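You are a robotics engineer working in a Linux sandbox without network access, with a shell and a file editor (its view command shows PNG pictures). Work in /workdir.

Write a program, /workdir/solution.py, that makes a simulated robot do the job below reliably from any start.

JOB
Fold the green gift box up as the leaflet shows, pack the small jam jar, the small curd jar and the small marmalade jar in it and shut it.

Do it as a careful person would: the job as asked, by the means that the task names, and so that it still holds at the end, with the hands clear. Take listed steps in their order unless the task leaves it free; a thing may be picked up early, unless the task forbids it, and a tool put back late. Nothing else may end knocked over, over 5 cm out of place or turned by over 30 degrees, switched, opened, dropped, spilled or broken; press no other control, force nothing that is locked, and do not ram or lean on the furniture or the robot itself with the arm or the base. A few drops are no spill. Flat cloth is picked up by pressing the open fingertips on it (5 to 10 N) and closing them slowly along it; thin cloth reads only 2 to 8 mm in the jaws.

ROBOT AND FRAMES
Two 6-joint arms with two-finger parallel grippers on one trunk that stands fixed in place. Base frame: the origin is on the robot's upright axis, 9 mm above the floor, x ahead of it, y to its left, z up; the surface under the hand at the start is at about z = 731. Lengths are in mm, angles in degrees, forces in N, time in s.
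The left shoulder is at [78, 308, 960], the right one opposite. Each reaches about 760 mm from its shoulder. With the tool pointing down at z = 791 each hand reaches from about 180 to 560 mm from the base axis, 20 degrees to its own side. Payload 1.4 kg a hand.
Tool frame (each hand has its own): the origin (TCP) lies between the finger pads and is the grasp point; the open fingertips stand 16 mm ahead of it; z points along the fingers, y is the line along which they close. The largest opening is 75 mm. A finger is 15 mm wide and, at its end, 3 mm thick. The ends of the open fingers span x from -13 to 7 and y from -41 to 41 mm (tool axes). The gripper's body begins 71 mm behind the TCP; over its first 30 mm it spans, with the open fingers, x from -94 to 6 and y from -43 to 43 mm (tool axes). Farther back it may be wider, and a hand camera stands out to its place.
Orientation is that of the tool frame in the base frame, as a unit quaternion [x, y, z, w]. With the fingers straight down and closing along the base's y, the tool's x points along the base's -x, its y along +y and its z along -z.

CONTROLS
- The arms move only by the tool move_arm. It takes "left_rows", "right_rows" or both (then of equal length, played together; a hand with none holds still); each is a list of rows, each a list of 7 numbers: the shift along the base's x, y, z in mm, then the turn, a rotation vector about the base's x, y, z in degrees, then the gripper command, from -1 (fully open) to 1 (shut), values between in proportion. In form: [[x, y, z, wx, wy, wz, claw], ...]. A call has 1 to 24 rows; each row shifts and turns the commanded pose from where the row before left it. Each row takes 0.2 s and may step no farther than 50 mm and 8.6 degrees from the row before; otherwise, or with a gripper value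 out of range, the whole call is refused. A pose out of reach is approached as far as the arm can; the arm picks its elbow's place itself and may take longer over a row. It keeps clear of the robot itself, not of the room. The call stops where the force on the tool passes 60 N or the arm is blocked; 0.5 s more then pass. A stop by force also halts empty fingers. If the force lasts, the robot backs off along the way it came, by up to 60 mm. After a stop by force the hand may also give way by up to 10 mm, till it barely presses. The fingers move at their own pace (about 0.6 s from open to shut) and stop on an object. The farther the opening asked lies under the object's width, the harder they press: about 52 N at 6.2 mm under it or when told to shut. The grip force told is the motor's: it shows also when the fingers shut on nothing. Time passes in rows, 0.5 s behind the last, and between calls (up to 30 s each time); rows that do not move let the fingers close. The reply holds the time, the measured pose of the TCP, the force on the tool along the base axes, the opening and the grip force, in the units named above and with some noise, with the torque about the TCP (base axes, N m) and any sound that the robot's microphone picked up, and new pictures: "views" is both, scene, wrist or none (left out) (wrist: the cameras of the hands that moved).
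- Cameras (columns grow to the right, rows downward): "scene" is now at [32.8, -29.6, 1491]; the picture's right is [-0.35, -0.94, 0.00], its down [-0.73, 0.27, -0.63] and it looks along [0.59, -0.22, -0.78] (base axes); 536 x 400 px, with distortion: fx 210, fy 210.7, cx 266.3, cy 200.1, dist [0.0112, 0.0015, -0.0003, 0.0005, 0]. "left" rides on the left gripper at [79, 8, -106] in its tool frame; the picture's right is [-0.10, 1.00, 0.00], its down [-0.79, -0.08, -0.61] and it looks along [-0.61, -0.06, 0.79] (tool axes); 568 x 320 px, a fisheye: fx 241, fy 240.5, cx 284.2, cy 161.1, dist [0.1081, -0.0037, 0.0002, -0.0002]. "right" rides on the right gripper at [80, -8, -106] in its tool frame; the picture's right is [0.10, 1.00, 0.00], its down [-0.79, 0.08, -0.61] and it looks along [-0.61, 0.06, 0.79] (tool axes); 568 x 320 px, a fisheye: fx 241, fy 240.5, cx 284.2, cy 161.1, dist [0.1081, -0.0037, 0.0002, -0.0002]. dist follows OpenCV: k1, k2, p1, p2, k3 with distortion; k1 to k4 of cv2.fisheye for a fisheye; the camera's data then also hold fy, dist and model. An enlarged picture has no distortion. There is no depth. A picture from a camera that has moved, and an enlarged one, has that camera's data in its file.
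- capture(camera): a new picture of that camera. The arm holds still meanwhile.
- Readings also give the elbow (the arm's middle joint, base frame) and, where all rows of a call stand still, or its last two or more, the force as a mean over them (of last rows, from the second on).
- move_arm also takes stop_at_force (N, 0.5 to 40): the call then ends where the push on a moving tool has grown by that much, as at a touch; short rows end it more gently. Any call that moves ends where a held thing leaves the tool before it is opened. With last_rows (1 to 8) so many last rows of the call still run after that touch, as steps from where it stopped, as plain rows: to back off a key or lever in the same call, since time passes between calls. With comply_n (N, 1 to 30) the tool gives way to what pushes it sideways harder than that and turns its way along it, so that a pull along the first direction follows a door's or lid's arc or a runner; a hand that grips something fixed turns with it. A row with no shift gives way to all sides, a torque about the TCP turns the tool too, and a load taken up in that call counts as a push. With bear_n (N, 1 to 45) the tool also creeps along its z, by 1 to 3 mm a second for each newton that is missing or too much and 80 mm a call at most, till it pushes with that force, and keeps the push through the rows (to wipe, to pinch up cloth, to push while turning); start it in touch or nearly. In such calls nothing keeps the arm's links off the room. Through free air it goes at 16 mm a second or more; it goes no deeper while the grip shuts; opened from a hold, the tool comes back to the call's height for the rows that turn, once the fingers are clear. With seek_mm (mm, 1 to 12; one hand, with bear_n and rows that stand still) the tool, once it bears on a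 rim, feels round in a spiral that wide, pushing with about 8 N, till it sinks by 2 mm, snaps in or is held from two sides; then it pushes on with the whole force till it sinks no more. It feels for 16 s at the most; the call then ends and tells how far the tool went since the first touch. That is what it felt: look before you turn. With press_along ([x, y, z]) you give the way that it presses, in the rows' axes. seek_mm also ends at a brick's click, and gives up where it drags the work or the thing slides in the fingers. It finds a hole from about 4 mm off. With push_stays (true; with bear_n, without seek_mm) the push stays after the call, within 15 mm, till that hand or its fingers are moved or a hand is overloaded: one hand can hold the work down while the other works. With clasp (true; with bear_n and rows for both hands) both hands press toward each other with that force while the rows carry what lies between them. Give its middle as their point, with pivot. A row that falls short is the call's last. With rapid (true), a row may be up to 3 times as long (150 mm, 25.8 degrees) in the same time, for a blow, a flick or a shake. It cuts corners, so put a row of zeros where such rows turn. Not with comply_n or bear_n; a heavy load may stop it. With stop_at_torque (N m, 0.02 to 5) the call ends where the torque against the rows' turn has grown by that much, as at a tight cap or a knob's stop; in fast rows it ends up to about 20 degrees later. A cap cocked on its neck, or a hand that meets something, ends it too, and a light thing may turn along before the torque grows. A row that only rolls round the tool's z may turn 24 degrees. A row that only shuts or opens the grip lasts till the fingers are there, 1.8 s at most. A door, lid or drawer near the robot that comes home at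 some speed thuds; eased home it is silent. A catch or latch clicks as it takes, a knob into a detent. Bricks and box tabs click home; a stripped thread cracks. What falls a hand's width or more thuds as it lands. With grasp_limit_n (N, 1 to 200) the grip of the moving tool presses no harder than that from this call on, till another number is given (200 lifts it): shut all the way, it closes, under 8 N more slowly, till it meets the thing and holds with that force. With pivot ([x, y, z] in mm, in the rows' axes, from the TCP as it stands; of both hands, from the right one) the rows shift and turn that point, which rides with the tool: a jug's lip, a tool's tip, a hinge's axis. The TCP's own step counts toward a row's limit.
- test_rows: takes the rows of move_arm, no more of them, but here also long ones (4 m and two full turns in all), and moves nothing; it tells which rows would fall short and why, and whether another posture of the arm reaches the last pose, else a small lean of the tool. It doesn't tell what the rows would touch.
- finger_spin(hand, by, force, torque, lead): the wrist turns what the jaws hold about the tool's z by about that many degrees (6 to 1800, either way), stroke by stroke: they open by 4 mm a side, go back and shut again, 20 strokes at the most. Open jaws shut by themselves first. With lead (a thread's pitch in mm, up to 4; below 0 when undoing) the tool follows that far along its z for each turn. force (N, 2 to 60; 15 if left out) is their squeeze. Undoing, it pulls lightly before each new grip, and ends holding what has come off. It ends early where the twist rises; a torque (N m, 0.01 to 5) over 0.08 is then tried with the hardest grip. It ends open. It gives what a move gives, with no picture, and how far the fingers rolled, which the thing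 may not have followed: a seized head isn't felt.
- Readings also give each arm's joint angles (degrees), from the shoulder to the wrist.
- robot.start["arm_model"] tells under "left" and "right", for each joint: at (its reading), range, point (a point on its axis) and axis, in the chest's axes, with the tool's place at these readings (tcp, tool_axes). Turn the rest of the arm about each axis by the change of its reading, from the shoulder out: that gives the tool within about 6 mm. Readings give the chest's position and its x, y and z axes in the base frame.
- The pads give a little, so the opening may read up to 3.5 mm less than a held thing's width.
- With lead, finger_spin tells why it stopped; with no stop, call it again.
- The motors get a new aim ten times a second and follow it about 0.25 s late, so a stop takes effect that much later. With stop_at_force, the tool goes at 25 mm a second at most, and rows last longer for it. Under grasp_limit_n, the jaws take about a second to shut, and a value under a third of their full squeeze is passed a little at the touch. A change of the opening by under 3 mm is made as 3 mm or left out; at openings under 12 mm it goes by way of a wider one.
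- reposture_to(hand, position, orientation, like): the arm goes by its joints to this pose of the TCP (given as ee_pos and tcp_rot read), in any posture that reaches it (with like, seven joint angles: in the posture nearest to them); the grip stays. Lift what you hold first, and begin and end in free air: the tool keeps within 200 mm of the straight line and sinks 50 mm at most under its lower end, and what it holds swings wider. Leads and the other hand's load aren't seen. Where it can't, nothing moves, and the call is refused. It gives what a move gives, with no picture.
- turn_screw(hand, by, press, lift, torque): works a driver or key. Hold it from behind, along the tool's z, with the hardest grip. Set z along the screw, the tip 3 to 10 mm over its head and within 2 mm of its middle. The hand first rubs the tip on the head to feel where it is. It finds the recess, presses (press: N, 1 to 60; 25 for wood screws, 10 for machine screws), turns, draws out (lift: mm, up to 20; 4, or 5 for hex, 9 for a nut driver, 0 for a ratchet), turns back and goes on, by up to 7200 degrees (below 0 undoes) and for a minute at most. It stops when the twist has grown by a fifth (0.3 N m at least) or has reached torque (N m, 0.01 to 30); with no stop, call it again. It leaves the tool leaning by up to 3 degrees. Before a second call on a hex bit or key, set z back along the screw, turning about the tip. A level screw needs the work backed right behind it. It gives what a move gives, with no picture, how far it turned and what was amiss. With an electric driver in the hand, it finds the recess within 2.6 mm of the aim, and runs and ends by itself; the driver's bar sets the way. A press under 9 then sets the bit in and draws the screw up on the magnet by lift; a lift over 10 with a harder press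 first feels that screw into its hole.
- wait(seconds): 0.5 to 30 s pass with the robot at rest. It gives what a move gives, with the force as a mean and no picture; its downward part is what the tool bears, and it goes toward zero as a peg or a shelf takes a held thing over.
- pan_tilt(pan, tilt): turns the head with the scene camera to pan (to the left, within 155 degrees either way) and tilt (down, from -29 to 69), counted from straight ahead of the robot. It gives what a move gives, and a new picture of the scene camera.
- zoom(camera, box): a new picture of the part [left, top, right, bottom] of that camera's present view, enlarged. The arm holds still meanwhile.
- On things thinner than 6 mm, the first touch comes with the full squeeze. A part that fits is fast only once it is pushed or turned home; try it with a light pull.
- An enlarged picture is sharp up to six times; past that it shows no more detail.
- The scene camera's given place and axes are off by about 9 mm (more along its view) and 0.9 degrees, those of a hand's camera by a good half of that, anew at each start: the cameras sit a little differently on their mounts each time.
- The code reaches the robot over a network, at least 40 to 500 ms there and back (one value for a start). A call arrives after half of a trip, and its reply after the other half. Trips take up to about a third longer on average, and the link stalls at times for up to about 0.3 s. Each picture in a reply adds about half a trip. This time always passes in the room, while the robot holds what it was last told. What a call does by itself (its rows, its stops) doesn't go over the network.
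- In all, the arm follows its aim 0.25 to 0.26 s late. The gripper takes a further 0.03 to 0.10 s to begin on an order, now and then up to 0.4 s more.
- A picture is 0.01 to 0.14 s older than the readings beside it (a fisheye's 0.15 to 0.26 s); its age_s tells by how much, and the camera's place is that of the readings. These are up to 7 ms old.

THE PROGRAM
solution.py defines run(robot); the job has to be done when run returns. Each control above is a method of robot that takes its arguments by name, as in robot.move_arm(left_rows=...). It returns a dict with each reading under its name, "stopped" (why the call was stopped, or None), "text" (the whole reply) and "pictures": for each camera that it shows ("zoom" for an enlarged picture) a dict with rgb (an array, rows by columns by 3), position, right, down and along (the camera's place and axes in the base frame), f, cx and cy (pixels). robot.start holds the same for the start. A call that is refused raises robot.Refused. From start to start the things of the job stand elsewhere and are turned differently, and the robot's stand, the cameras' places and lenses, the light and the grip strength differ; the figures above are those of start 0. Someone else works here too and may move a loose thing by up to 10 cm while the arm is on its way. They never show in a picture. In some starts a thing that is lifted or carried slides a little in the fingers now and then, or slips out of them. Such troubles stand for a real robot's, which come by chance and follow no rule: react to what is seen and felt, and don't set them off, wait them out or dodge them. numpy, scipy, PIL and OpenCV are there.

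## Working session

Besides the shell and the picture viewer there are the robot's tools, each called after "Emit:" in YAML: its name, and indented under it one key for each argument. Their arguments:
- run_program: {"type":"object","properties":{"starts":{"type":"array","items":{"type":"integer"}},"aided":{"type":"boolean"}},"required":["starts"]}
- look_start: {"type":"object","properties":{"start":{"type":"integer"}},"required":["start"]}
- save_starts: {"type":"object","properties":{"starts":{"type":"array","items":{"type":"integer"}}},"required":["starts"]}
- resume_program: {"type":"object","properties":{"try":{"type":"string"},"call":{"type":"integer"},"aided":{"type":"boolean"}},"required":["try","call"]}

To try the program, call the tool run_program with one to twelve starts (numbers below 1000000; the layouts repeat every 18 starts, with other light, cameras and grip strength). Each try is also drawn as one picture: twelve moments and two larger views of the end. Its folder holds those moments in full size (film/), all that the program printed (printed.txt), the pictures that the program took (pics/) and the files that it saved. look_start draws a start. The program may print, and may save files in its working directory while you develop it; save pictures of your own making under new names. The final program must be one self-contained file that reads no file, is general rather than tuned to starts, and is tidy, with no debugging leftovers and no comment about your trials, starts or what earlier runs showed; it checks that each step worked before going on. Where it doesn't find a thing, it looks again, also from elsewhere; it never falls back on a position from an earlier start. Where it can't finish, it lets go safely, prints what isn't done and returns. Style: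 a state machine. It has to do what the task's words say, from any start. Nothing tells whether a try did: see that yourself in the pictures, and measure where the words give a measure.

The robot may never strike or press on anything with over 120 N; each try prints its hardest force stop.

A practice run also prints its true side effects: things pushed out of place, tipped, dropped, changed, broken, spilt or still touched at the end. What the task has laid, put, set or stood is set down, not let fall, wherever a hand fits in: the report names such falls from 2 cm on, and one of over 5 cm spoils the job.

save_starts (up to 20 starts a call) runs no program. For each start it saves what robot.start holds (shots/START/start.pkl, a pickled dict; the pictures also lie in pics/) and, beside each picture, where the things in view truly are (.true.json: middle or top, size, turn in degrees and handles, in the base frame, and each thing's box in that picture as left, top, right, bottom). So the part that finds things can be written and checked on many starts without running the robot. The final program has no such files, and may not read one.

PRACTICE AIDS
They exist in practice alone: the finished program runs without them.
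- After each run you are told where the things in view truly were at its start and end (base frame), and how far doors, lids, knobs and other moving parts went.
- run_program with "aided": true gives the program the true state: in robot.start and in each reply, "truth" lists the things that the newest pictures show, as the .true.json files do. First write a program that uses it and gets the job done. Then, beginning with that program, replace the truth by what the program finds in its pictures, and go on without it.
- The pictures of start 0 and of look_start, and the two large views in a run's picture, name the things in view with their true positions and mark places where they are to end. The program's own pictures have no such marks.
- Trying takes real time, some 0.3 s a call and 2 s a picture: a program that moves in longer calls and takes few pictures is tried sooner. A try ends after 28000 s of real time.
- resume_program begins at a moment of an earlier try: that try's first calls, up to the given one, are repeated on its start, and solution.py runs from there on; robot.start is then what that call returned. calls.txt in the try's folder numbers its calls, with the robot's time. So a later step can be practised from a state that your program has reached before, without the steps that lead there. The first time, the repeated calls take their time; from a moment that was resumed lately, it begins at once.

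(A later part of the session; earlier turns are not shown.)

Emit:
resume_program:
  try: "084_start10"
  call: 439
  aided: true

```text
start 10: the program ran to its end; ended at 866 s after 49 calls; force stops 0; side effects: preserves box lid is still touched; preserves box flap is still touched; picture: runs/085_start10/film.png
truly, at the start (base frame, mm): green gift box middle [378.0, 13.0, 750.0], turned -66.0 degrees; small jam jar middle [547.0, 221.0, 768.0], turned -179.0 degrees; green gift box inside top [381.0, 14.0, 751.0], turned -66.0 degrees; small curd jar middle [448.0, 307.0, 768.0], turned 30.0 degrees; small marmalade jar middle [609.0, -188.0, 768.0], turned 60.0 degrees; green gift box right front ear middle [350.0, -124.0, 750.0], turned to -0.0 degrees (shut 90.0, open 0.0); green gift box front wall middle [302.0, -22.0, 750.0], turned to 0.0 degrees (shut 90.0, open 0.0); green gift box right outer wall middle [429.0, -101.0, 750.0], turned to -0.0 degrees (shut 90.0, open 0.0); green gift box right wall top middle [444.0, -133.0, 750.0], turned to -0.0 degrees (shut 90.0, open 0.0); green gift box right inner wall middle [458.0, -164.0, 750.0], turned to -0.0 degrees (shut 90.0, open 0.0); green gift box right back ear middle [498.0, -56.0, 750.0], turned to 0.0 degrees (shut 90.0, open 0.0); green gift box left front ear middle [257.0, 81.0, 750.0], turned to -0.0 degrees (shut 90.0, open 0.0); green gift box back wall middle [454.0, 47.0, 750.0], turned to -0.0 degrees (shut 90.0, open 0.0); green gift box left outer wall middle [326.0, 126.0, 750.0], turned to -0.0 degrees (shut 90.0, open 0.0); green gift box left wall top middle [312.0, 158.0, 750.0], turned to -0.0 degrees (shut 90.0, open 0.0); green gift box left back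 ear middle [406.0, 149.0, 750.0], turned to 0.0 degrees (shut 90.0, open 0.0)
truly, at the end (base frame, mm): green gift box middle [376.0, -135.0, 759.0], turned -179.0 degrees; small jam jar middle [422.0, -104.0, 776.0], turned 12.0 degrees; green gift box inside top [376.0, -139.0, 761.0], turned -179.0 degrees; small curd jar middle [378.0, -104.0, 778.0], turned -169.0 degrees; small marmalade jar middle [327.0, -105.0, 781.0], turned 13.0 degrees; green gift box lid middle [383.0, -203.0, 873.0], turned to -28.2 degrees (shut 90.0, open 0.0); green gift box tuck flap middle [385.0, -196.0, 918.0], turned to 114.7 degrees (shut 90.0, open 0.0); green gift box right lid wing middle [289.0, -187.0, 885.0], turned to 58.3 degrees (shut 90.0, open 0.0); green gift box back wall middle [378.0, -184.0, 796.0], turned to 87.8 degrees (shut 90.0, open 0.0); green gift box right wall top middle [289.0, -130.0, 826.0], turned to 94.8 degrees (shut 90.0, open 0.0); green gift box right back ear middle [288.0, -163.0, 798.0], turned to 89.4 degrees (shut 90.0, open 0.0); green gift box right inner wall middle [291.0, -133.0, 795.0], turned to 84.6 degrees (shut 90.0, open 0.0); green gift box right outer wall middle [284.0, -133.0, 796.0], turned to 89.6 degrees (shut 90.0, open 0.0); green gift box left lid wing middle [475.0, -183.0, 876.0], turned to 62.8 degrees (shut 90.0, open 0.0); green gift box front wall middle [376.0, -81.0, 785.0], turned to 89.4 degrees (shut 90.0, open 0.0); green gift box left wall top middle [469.0, -128.0, 817.0], turned to 94.4 degrees (shut 90.0, open 0.0)
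truly, parts that move: green gift box right front ear turns from 90 (shut) to 0 (open) degrees: -0 at the start, -0 to 89.4 on the way, 89.4 at the end; green gift box front wall turns from 90 (shut) to 0 (open) degrees: 0 at the start, 0 to 89.5 on the way, 89.4 at the end; green gift box right outer wall turns from 90 (shut) to 0 (open) degrees: -0 at the start, -0 to 89.6 on the way, 89.6 at the end; green gift box right wall top turns from 90 (shut) to 0 (open) degrees: -0 at the start, -0 to 95.1 on the way, 94.8 at the end; green gift box right inner wall turns from 90 (shut) to 0 (open) degrees: -0 at the start, -0 to 85.4 on the way, 84.6 at the end; green gift box right back ear turns from 90 (shut) to 0 (open) degrees: 0 at the start, 0 to 89.4 on the way, 89.4 at the end; green gift box left front ear turns from 90 (shut) to 0 (open) degrees: -0 at the start, -0 to 90.2 on the way, 89.4 at the end; green gift box back wall turns from 90 (shut) to 0 (open) degrees: -0 at the start, -0 to 91 on the way, 87.8 at the end
, 0, 40, 1.7, 1.5) L[-69.7  -4.7 106. ] F[ 5.  0. -2.] w40 R[ 65.7  -9.2 106.3] F[ 0. -2. -2.] w40 box 394 13 750 -93  rw=109 lw=109 rt=94 lt=93 ri=85 lid=30 ro=90 li=86 lo=90 lbe=90 flap=67
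453 (55, -35, 60, 0, 50, 1.7, 0, 32) L[-76.   -9.7  92.8] F[ 2. -0. -2.] w50 R[ 72.6 -15.5  92.7] F[ 2. -2. -1.] w51 box 393 13 750 -93  rw=88 lw=88 rt=94 lt=93 ri=85 ro=90 li=86 lo=90 rfe=89 lfe=89 lbe=90
455 (72, -50, 58, 0, 62, 1.7, 0, 25) L[-82.2 -12.   76.6] F[ 2.  0. -3.] w62 R[ 77.7 -18.   76.9] F[ 2. -1. -2.] w62 box 393 13 750 -93  rw=88 lw=88 rt=94 lt=93 ri=85 ro=90 li=86 lo=90 rfe=89 lfe=89 lbe=90
  look l 110/122 err [ 3.3 -0.8] 0.4 lid=40/30 flap=65/67
  look r 108/115 err [2.  0.3] -0.0 lid=40/24 flap=65/66
MARK 458 
  look l 206/273 err [ 1.9 -0.5] 0.1
  look r 150/198 err [2.7 1.6] 0.1 lid=31/24 flap=63/66
467 (np.float64(31.40064851540226), np.float64(63.388131912598844), -40) R[ 38.4 -11.7 161.8] F[-1.  2. -3.] w41 box 394 12 750 -94  lt=93 lw=78 lo=90 li=86 flap=76 lfe=89 rw=81 lid=23 front=90 rt=94 back=91
469 (np.float64(34.40064851540226), 95, -40, 0, 0, 2) R[ 38.8  -6.1 146.4] F[-2.  3. -5.] w41 box 394 12 750 -94  lt=93 lw=78 flap=97 lo=90 li=86 lfe=89 rw=81 lid=23 rt=94 front=90 back=91
471 (48, 120, 0, 0, 1, 5) R[ 37.3   6.5 128.7] F[-2.  3. -6.] w34 box 394 12 750 -94  lt=94 lw=78 flap=128 lo=90 li=86 lfe=89 rw=81 lid=24 rt=94 front=90 ri=85
473 (66, 116, 0, 0, 3, 5) R[ 34.3   6.6 124. ] F[-1. -0. -5.] w35 box 390 12 750 -96  lt=95 lw=78 flap=148 lo=90 li=84 lfe=89 lid=25 rw=82 rt=94 ri=85 ro=90
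475 (76, 100, 52, 0, 3) R[ 31.9  -6.5 111. ] F[ -3.  -3. -10.] w52 box 390 12 750 -96  lt=95 lw=78 flap=118 lo=90 li=84 lfe=89 lid=24 rw=82 rt=94 ri=85 ro=90
  ! 476 stopped in row 4 (right hand): the held thing left the tool; the commanded pose is now the measured one stopped in row 4 (right hand): the held thing left the tool; the commanded pose is now the measured one
478 (90, 90, 52, 0, 4) R[28.1 -8.8 87.8] F[-1. -3. -8.] w51 box 378 12 750 -101  lt=94 lw=78 lid=22 flap=122 lo=90 li=85 lfe=89 rw=61 rt=95 back=90 ri=84
480 (91, 90, 52, 0, 14) R[ 31.1 -10.1  81.1] F[ -1.  -3. -15.] w52 box 378 12 750 -101  lt=94 lw=78 lid=22 flap=122 lo=90 li=85 lfe=89 rw=60 rt=95 back=91 ri=84
MARK 480 
483 released R[ 44.7 -28.6 141. ] F[0. 2. 5.] w52 box 377 -2 773 -95 t27 lt=94 lo=90 li=85 lid=-13 flap=116 rw=58 lfe=89 lw=63 rt=95 back=88 ri=84
488 end box 376 -135 759 -179 t6 lid=-28 flap=115 rw=58 back=88 rt=95 ri=85 ro=90 lw=63 front=89 lt=94 li=85
MARK 488
```

```bash
cd /workdir && ls && wc -l src/*.py dev/ops.py dev/h.py && cat src/a_geom.py src/e_rig.py
```

```text
__pycache__
dev
pics
runs
shots
solution.py
src
start0
view
  144 src/a_geom.py
   94 src/b_cam.py
  121 src/c_arm.py
  145 src/d_see.py
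  242 src/e_rig.py
  281 dev/ops.py
   74 dev/h.py
 1101 total
import math
from typing import NamedTuple

import cv2
import numpy as np
from scipy.spatial.transform import Rotation

X, Y, Z = np.eye(3)
HANDS = ("left", "right")


class Trouble(Exception):
    """A step didn't go as planned."""


# ---------------------------------------------------------------- frames

def vec(*values):
    return np.array(values, float)


def unit(v):
    return np.asarray(v, float) / np.linalg.norm(v)


def sin(deg):
    return math.sin(math.radians(deg))


def cos(deg):
    return math.cos(math.radians(deg))


def wrap(deg):
    return (deg + 180.0) % 360.0 - 180.0


def turn(rotation_vector):
    """Rotation matrix of a rotation vector in degrees."""
    return cv2.Rodrigues(np.radians(np.asarray(rotation_vector, float)))[0]


def turn_of(matrix):
    """Rotation vector, in degrees, of a rotation matrix."""
    return np.degrees(Rotation.from_matrix(matrix).as_rotvec())


def frame(place=(0, 0, 0), axes=None):
    T = np.eye(4)
    T[:3, 3] = place
    if axes is not None:
        T[:3, :3] = axes
    return T


def about(point, rotation_vector):
    """The motion that turns space about an axis through the point."""
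    R = turn(rotation_vector)
    return frame(point - R @ point, R)


def inverse(T):
    return frame(-T[:3, :3].T @ T[:3, 3], T[:3, :3].T)


def carry(T, points):
    return np.asarray(points, float) @ T[:3, :3].T + T[:3, 3]


def heading(T):
    return math.degrees(math.atan2(T[1, 0], T[0, 0]))


# ---------------------------------------------------------------- the box
# Box frame: origin on the table under the middle of the bottom, x along the
# front wall to its right end, y toward the lid, z up. Outlines are those of
# the flat blank.

BOARD = 3.0
HALF_X, HALF_Y, WALL = 93.3, 51.5, 63.0
EAR_X, TOP_X, INNER_X, END_X = 90.1, 156.3, 163.1, 224.5
LID_Y, FLAP_Y, END_Y, WING_X = 114.4, 214.3, 270.3, 82.0


def both_halves(half):
    return half + [(-x, y) for x, y in reversed(half)]


def blank_panels():
    """name: (parent, point on the hinge, hinge axis, outline)

    The front wall and the bottom both turn about their common crease, which stays on the table.
    """
    ear = [(EAR_X, 55), (133.5, 55), (137.3, 59), (137.3, 96), (112.7, 110.3), (EAR_X, 111.8)]
    wing = [(WING_X, 117.5), (91, 118.5), (102.3, 123), (109, 127.5), (119, 137), (127.6, 147),
            (136, 159), (136, 187.6), (WING_X, 206.6)]
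    inner = [(INNER_X, 48), (END_X, 45.2), (END_X, -45.2), (INNER_X, -48)]
    panels = {
        "bottom": ("table", (0, -HALF_Y), X, both_halves([(HALF_X, -HALF_Y), (HALF_X, HALF_Y)])),
        "front": ("table", (0, -HALF_Y), -X, both_halves(
            [(4.2, -104), (9.4, -108.3), (11.3, -LID_Y), (90.3, -LID_Y), (90.3, -HALF_Y)])),
        "back": ("bottom", (0, HALF_Y), X, both_halves([(90.3, HALF_Y), (90.3, LID_Y)])),
        "lid": ("back", (0, LID_Y), X, both_halves([(82.5, LID_Y), (82.5, FLAP_Y)])),
        "flap": ("lid", (0, FLAP_Y), X, both_halves(
            [(77.2, FLAP_Y), (77.2, 249), (75.6, 257), (70.7, 264), (64, 268.5), (55, END_Y)])),
    }
    for side, s in (("left", -1), ("right", 1)):
        def add(name, parent, hinge, outline):
            panels[f"{side} {name}"] = (parent, (s * hinge, 0), -s * Y,
                                        [(s * x, y) for x, y in outline])
        add("front ear", "front", EAR_X, [(x, -y) for x, y in ear])
        add("back ear", "back", EAR_X, ear)
        add("wing", "lid", WING_X, wing)
        add("outer", "bottom", HALF_X, [(HALF_X, 52.2), (TOP_X, 52.2), (TOP_X, -52.2), (HALF_X, -52.2)])
        add("top", f"{side} outer", TOP_X, [(TOP_X, 48.2), (INNER_X, 48), (INNER_X, -48), (TOP_X, -48.2)])
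        add("inner", f"{side} top", INNER_X, inner)
    return panels


PANELS = blank_panels()


def panel_frames(folds):
    """For each panel, the motion from the flat blank to its folded place."""
    frames = {}
    for name, (parent, point, axis, _) in PANELS.items():
        fold = about(vec(*point, BOARD / 2), axis * folds.get(name, 0.0))
        frames[name] = fold if parent == "table" else frames[parent] @ fold
    return frames


def along_outline(corners, spacing):
    """Points along a closed outline, and the outline's direction at each."""
    corners = np.asarray(corners, float)
    points, directions = [], []
    for a, b in zip(corners, np.roll(corners, -1, 0)):
        count = max(1, round(np.linalg.norm(b - a) / spacing))
        points += [a + (b - a) * (i + 0.5) / count for i in range(count)]
        directions += [unit(b - a)] * count
    return np.array(points), np.array(directions)


def at_height(points, z):
    return np.column_stack([points, np.full(len(points), z)])


# ---------------------------------------------------------------- where things truly are

class Estimate:
    """Kalman filter over the box's place, each arm's errors and the head camera's error."""

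    BOX = slice(0, 4)  # x, y, table height, heading
    PART = {"left": slice(4, 22), "right": slice(22, 40), "scene": slice(40, 46)}
    # joint offsets, sag of three joints, fingertip shift, shoulder shift, shoulder turn
    ARM_SPREAD = [1, 1, 1, 3, 3, 3] + [0.7] * 3 + [1.2] * 3 + [7] * 3 + [0.6] * 3

    def __init__(self):
        self.values = np.zeros(46)
        self.covariance = np.diag(vec(0, 0, 12, 0, *self.ARM_SPREAD * 2, 6, 6, 8, 0.6, 0.6, 0.6) ** 2)

    def box(self, values=None):
        x, y, z, angle = (self.values if values is None else values)[self.BOX]
        return frame((x, y, z), turn(angle * Z))

    def box_may_have_moved(self, shift, angle):
        self.covariance[self.BOX, self.BOX] += np.diag(vec(shift, shift, 0, angle) ** 2)

    def true_pose(self, part, read, values=None):
        """The true pose of a hand, or of the head camera, that is read as given."""
        e = (self.values if values is None else values)[self.PART[part]]
        if part == "scene":
            return nudged(read, e)
        q = joints_for(part, read)
        if q is None:
            return read
        links = link_frames(part, q)
        hand = (links[5][:3, 3] + links[6][:3, 3]) / 2
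        across = links[0][:3, 0]
        levers = [(hand - links[joint][:3, 3]) @ across / 400 for joint in (1, 2, 3)]
        q = q + e[:6] + vec(0, *(e[6:9] * levers), 0, 0)
        return frame(e[12:15]) @ about(SHOULDER[part], e[15:18]) @ link_frames(part, q)[-1] @ frame(e[9:12])

    def reading_for(self, hand, pose):
        """The reading at which the hand truly has the pose."""
        read = pose
        for _ in range(3):
            read = nudged(read, difference(pose, self.true_pose(hand, read)))
        return read

    def updated(self, view_of, slack, fit):
        """The estimate after a picture, that picture's camera in the box frame, and its fit.

        view_of(values) is the camera, slack the part of it that the filter doesn't model.
        """
        camera = view_of(self.values)
        jacobian = np.column_stack([difference(view_of(self.values + 0.01 * step), camera) / 0.01
                                    for step in np.eye(len(self.values))])
        prior = jacobian @ self.covariance @ jacobian.T + np.diag(slack ** 2)
        found = fit(camera, prior)
        gain = self.covariance @ jacobian.T @ np.linalg.inv(prior)
        covariance = self.covariance - gain @ (prior - found.covariance[:6, :6]) @ gain.T
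        after = Estimate()
        after.values, after.covariance = self.values + gain @ found.change[:6], (covariance + covariance.T) / 2
        return after, nudged(camera, found.change), found


def difference(pose, other):
    """The change that nudges other to pose."""
    return np.r_[pose[:3, 3] - other[:3, 3], turn_of(pose[:3, :3] @ other[:3, :3].T)]


def between(a, b, share):
    return nudged(a, share * difference(b, a))


# ---------------------------------------------------------------- the robot

class Goal(NamedTuple):
    """A pose of the fingertips in the box frame, an opening, and what to exert there (N, N m)."""
    pose: np.ndarray
    opening: float = None
    push: np.ndarray = np.zeros(3)
    twist: np.ndarray = np.zeros(3)


class Rig:
    """The robot, moved and watched in the frame of the box."""

    def __init__(self, robot):
        self.robot = robot
        self.reply = robot.start
        self.estimate = Estimate()
        self.folds = dict.fromkeys(PANELS, 0.0)
        self.aim = {hand: self.reading(hand) for hand in HANDS}
        self.opening = {hand: self.width(hand) for hand in HANDS}
        self.goal = dict.fromkeys(HANDS)
        self.wanted = {hand: joints_for(hand, self.aim[hand]) for hand in HANDS}
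        self.lead = {hand: np.zeros(6) for hand in HANDS}
        self.trim = {hand: np.zeros(6) for hand in HANDS}
        self.nominal_mount, self.mount = {}, {}
        for hand in HANDS:
            picture = Picture(robot.start["pictures"][hand])
            self.nominal_mount[hand] = inverse(self.reading(hand)) @ picture.pose
            self.mount[hand], _ = calibrate_mount(picture, self.nominal_mount[hand], self.width(hand))

    def call(self, control, **arguments):
        reply = getattr(self.robot, control)(**arguments)
        if "left_ee_pos" in reply:
            self.reply = reply
        return reply

    def reading(self, hand):
        axes = Rotation.from_quat(self.reply[f"{hand}_tcp_rot"]).as_matrix()
        return frame(self.reply[f"{hand}_ee_pos"], axes) @ TIP

    def width(self, hand):
        return self.reply[f"{hand}_grip_width"]

    @property
    def box(self):
        return self.estimate.box()

    def pose(self, hand):
        """The hand's true pose in the box frame."""
        return inverse(self.box) @ nudged(self.estimate.true_pose(hand, self.reading(hand)), self.trim[hand])

    def lag(self, hand):
        """From the fingertips to their goal."""
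        return self.goal[hand].pose[:3, 3] - self.pose(hand)[:3, 3]

    def joints(self, hand, pose):
        """The joint readings at which the hand truly has the pose."""
        q = joints_for(hand, self.estimate.reading_for(hand, nudged(self.box @ pose, -self.trim[hand])))
        if q is None:
            raise Trouble(f"the {hand} hand can't reach its place")
        return q

    def levers(self, hand, q):
        """Torque on each joint, in N m, for each newton at the fingertips along the box's axes."""
        return tip_levers(hand, q)[0] @ self.box[:3, :3]

    def force(self, hand):
        """The force that the fingertips exert, from how far the joints give way."""
        q = joints_for(hand, self.reading(hand))
        give = joints_for(hand, self.aim[hand]) - q
        return np.linalg.lstsq(self.levers(hand, q) / STIFFNESS[:, None], give, rcond=None)[0]

    def push_to_shift(self, hand, shift, pressing=None):
        """The added push that shifts the fingertips so; none of it lies along pressing."""
        levers = self.levers(hand, joints_for(hand, self.reading(hand)))
        compliance = 1000 * levers.T @ (levers * np.radians(1 / STIFFNESS)[:, None])
        free = np.eye(3) if pressing is None else np.linalg.svd([pressing])[2][1:]
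        return free.T @ np.linalg.solve(free @ compliance @ free.T, free @ shift)

    def aim_for(self, hand, goal):
        """What to command so that the soft joints, led by their friction, meet the goal."""
        q = self.joints(hand, goal.pose)
        step, self.wanted[hand] = q - self.wanted[hand], q
        self.lead[hand] += np.minimum(abs(step), 1) * (np.sign(step) * FRICTION - self.lead[hand])
        levers, axes = tip_levers(hand, q) @ self.box[:3, :3]
        return link_frames(hand, q + self.lead[hand] + (levers @ goal.push + axes @ goal.twist) / STIFFNESS)[-1]

    def move(self, speed=150.0, rest=0, **arguments):
        """Moves each named hand through its goals or poses; with None it waits a turn.

        The hands' lists are played together; other arguments go to move_arm.
        """
        paths = {hand: arguments.pop(hand) for hand in HANDS if hand in arguments}
        paths = {hand: path if isinstance(path, list) else [path] for hand, path in paths.items()}
        rows = {hand: [] for hand in paths}
        for index in range(max(map(len, paths.values()))):
            legs, count = {}, 1
            for hand, path in paths.items():
                before = self.aim[hand], self.opening[hand]
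                if index < len(path) and path[index] is not None:
                    goal = path[index] if isinstance(path[index], Goal) else Goal(path[index])
                    self.goal[hand], self.aim[hand] = goal, self.aim_for(hand, goal)
                    if goal.opening is not None:
                        self.opening[hand] = goal.opening
                legs[hand] = (*before, self.aim[hand], self.opening[hand])
                change = difference(self.aim[hand], before[0])
                count = max(count, math.ceil(np.linalg.norm(change[:3]) / (0.2 * speed)),
                            math.ceil(np.linalg.norm(change[3:]) / min(7.0, speed / 10)))
            for hand, (a, was, b, now) in legs.items():
                tools = [between(a, b, i / count) @ inverse(TIP) for i in range(count + 1)]
                rows[hand] += [[*difference(tools[i + 1], tools[i]), claw(was + (now - was) * (i + 1) / count)]
                               for i in range(count)]
        for hand in rows:
            rows[hand] += [[0] * 6 + [claw(self.opening[hand])]] * rest
        for first in range(0, len(next(iter(rows.values()))), 24):
            part = {f"{hand}_rows": np.round(r[first:first + 24], 4).tolist() for hand, r in rows.items()}
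            reply = self.call("move_arm", **part, **arguments)
            if reply["stopped"] or "out of reach" in reply["text"]:
                self.aim.update({hand: self.reading(hand) for hand in rows})
                if "left the tool" in (reply["stopped"] or ""):
                    return self.move(speed=speed, rest=rest, **{hand: self.goal[hand] for hand in rows}, **arguments)
                raise Trouble(f"a move was stopped: {reply['stopped'] or 'out of reach'}")

    def settle(self, *hands, tolerance=1.2):
        """Brings hands that are in free air closer to their goals."""
        for _ in range(4):
            off = [hand for hand in hands if np.linalg.norm(self.lag(hand)) > tolerance]
            if not off:
                return
            for hand in off:
                self.wanted[hand] = self.joints(hand, self.goal[hand].pose)
                self.lead[hand] += self.wanted[hand] - joints_for(hand, self.reading(hand))
            self.move(**{hand: self.goal[hand] for hand in off})

    def relax(self, *hands):
        """Takes all load off the hands where they are."""
        self.move(**{hand: self.pose(hand) for hand in hands})

    def expect_box(self, place, shift, angle):
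        """The box is about to be at place, give or take shift and angle."""
        self.estimate.values[[0, 1, 3]] = *place[:2, 3], heading(place)
        self.estimate.box_may_have_moved(shift, angle)

    def look(self, hand, free=(), doubt=15.0, loaded=False):
        """Looks with a hand's camera and corrects the hand's pose and the free folds."""
        picture = Picture(self.call("capture", camera=hand)["pictures"][hand])
        read = picture.pose @ inverse(self.nominal_mount[hand])
        slack = vec(0.8, 0.8, 0.5, 0.15, 0.15, 0.15) * (4 if loaded else 1)
        doubts = {name: 2.0 for name, angle in self.folds.items() if angle} | dict.fromkeys(free, doubt)

        def view_of(values):
            return inverse(self.estimate.box(values)) @ self.estimate.true_pose(hand, read, values) @ self.mount[hand]

        def fit(camera, prior):
            whole = np.diag(np.r_[np.zeros(6), list(doubts.values())] ** 2)
            whole[:6, :6] = prior
            return fit_box(picture, camera, self.folds, list(doubts), whole)

        results = [self.estimate.updated(view_of, slack, fit)]
        if results[0][2].share < 0.7:
            self.estimate.box_may_have_moved(10, 5)
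            results.append(self.estimate.updated(view_of, slack, fit))
        self.estimate, camera, found = max(results, key=lambda result: result[2].share)
        for name, change in zip(doubts, found.change[6:]):
            self.folds[name] += change
        self.trim[hand] = difference(self.box @ camera @ inverse(self.mount[hand]), self.estimate.true_pose(hand, read))
        return found.fitting, found.sought


def claw(opening):
    return float(np.clip(1 - 2 * opening / FULL_OPENING, -1, 1))
```

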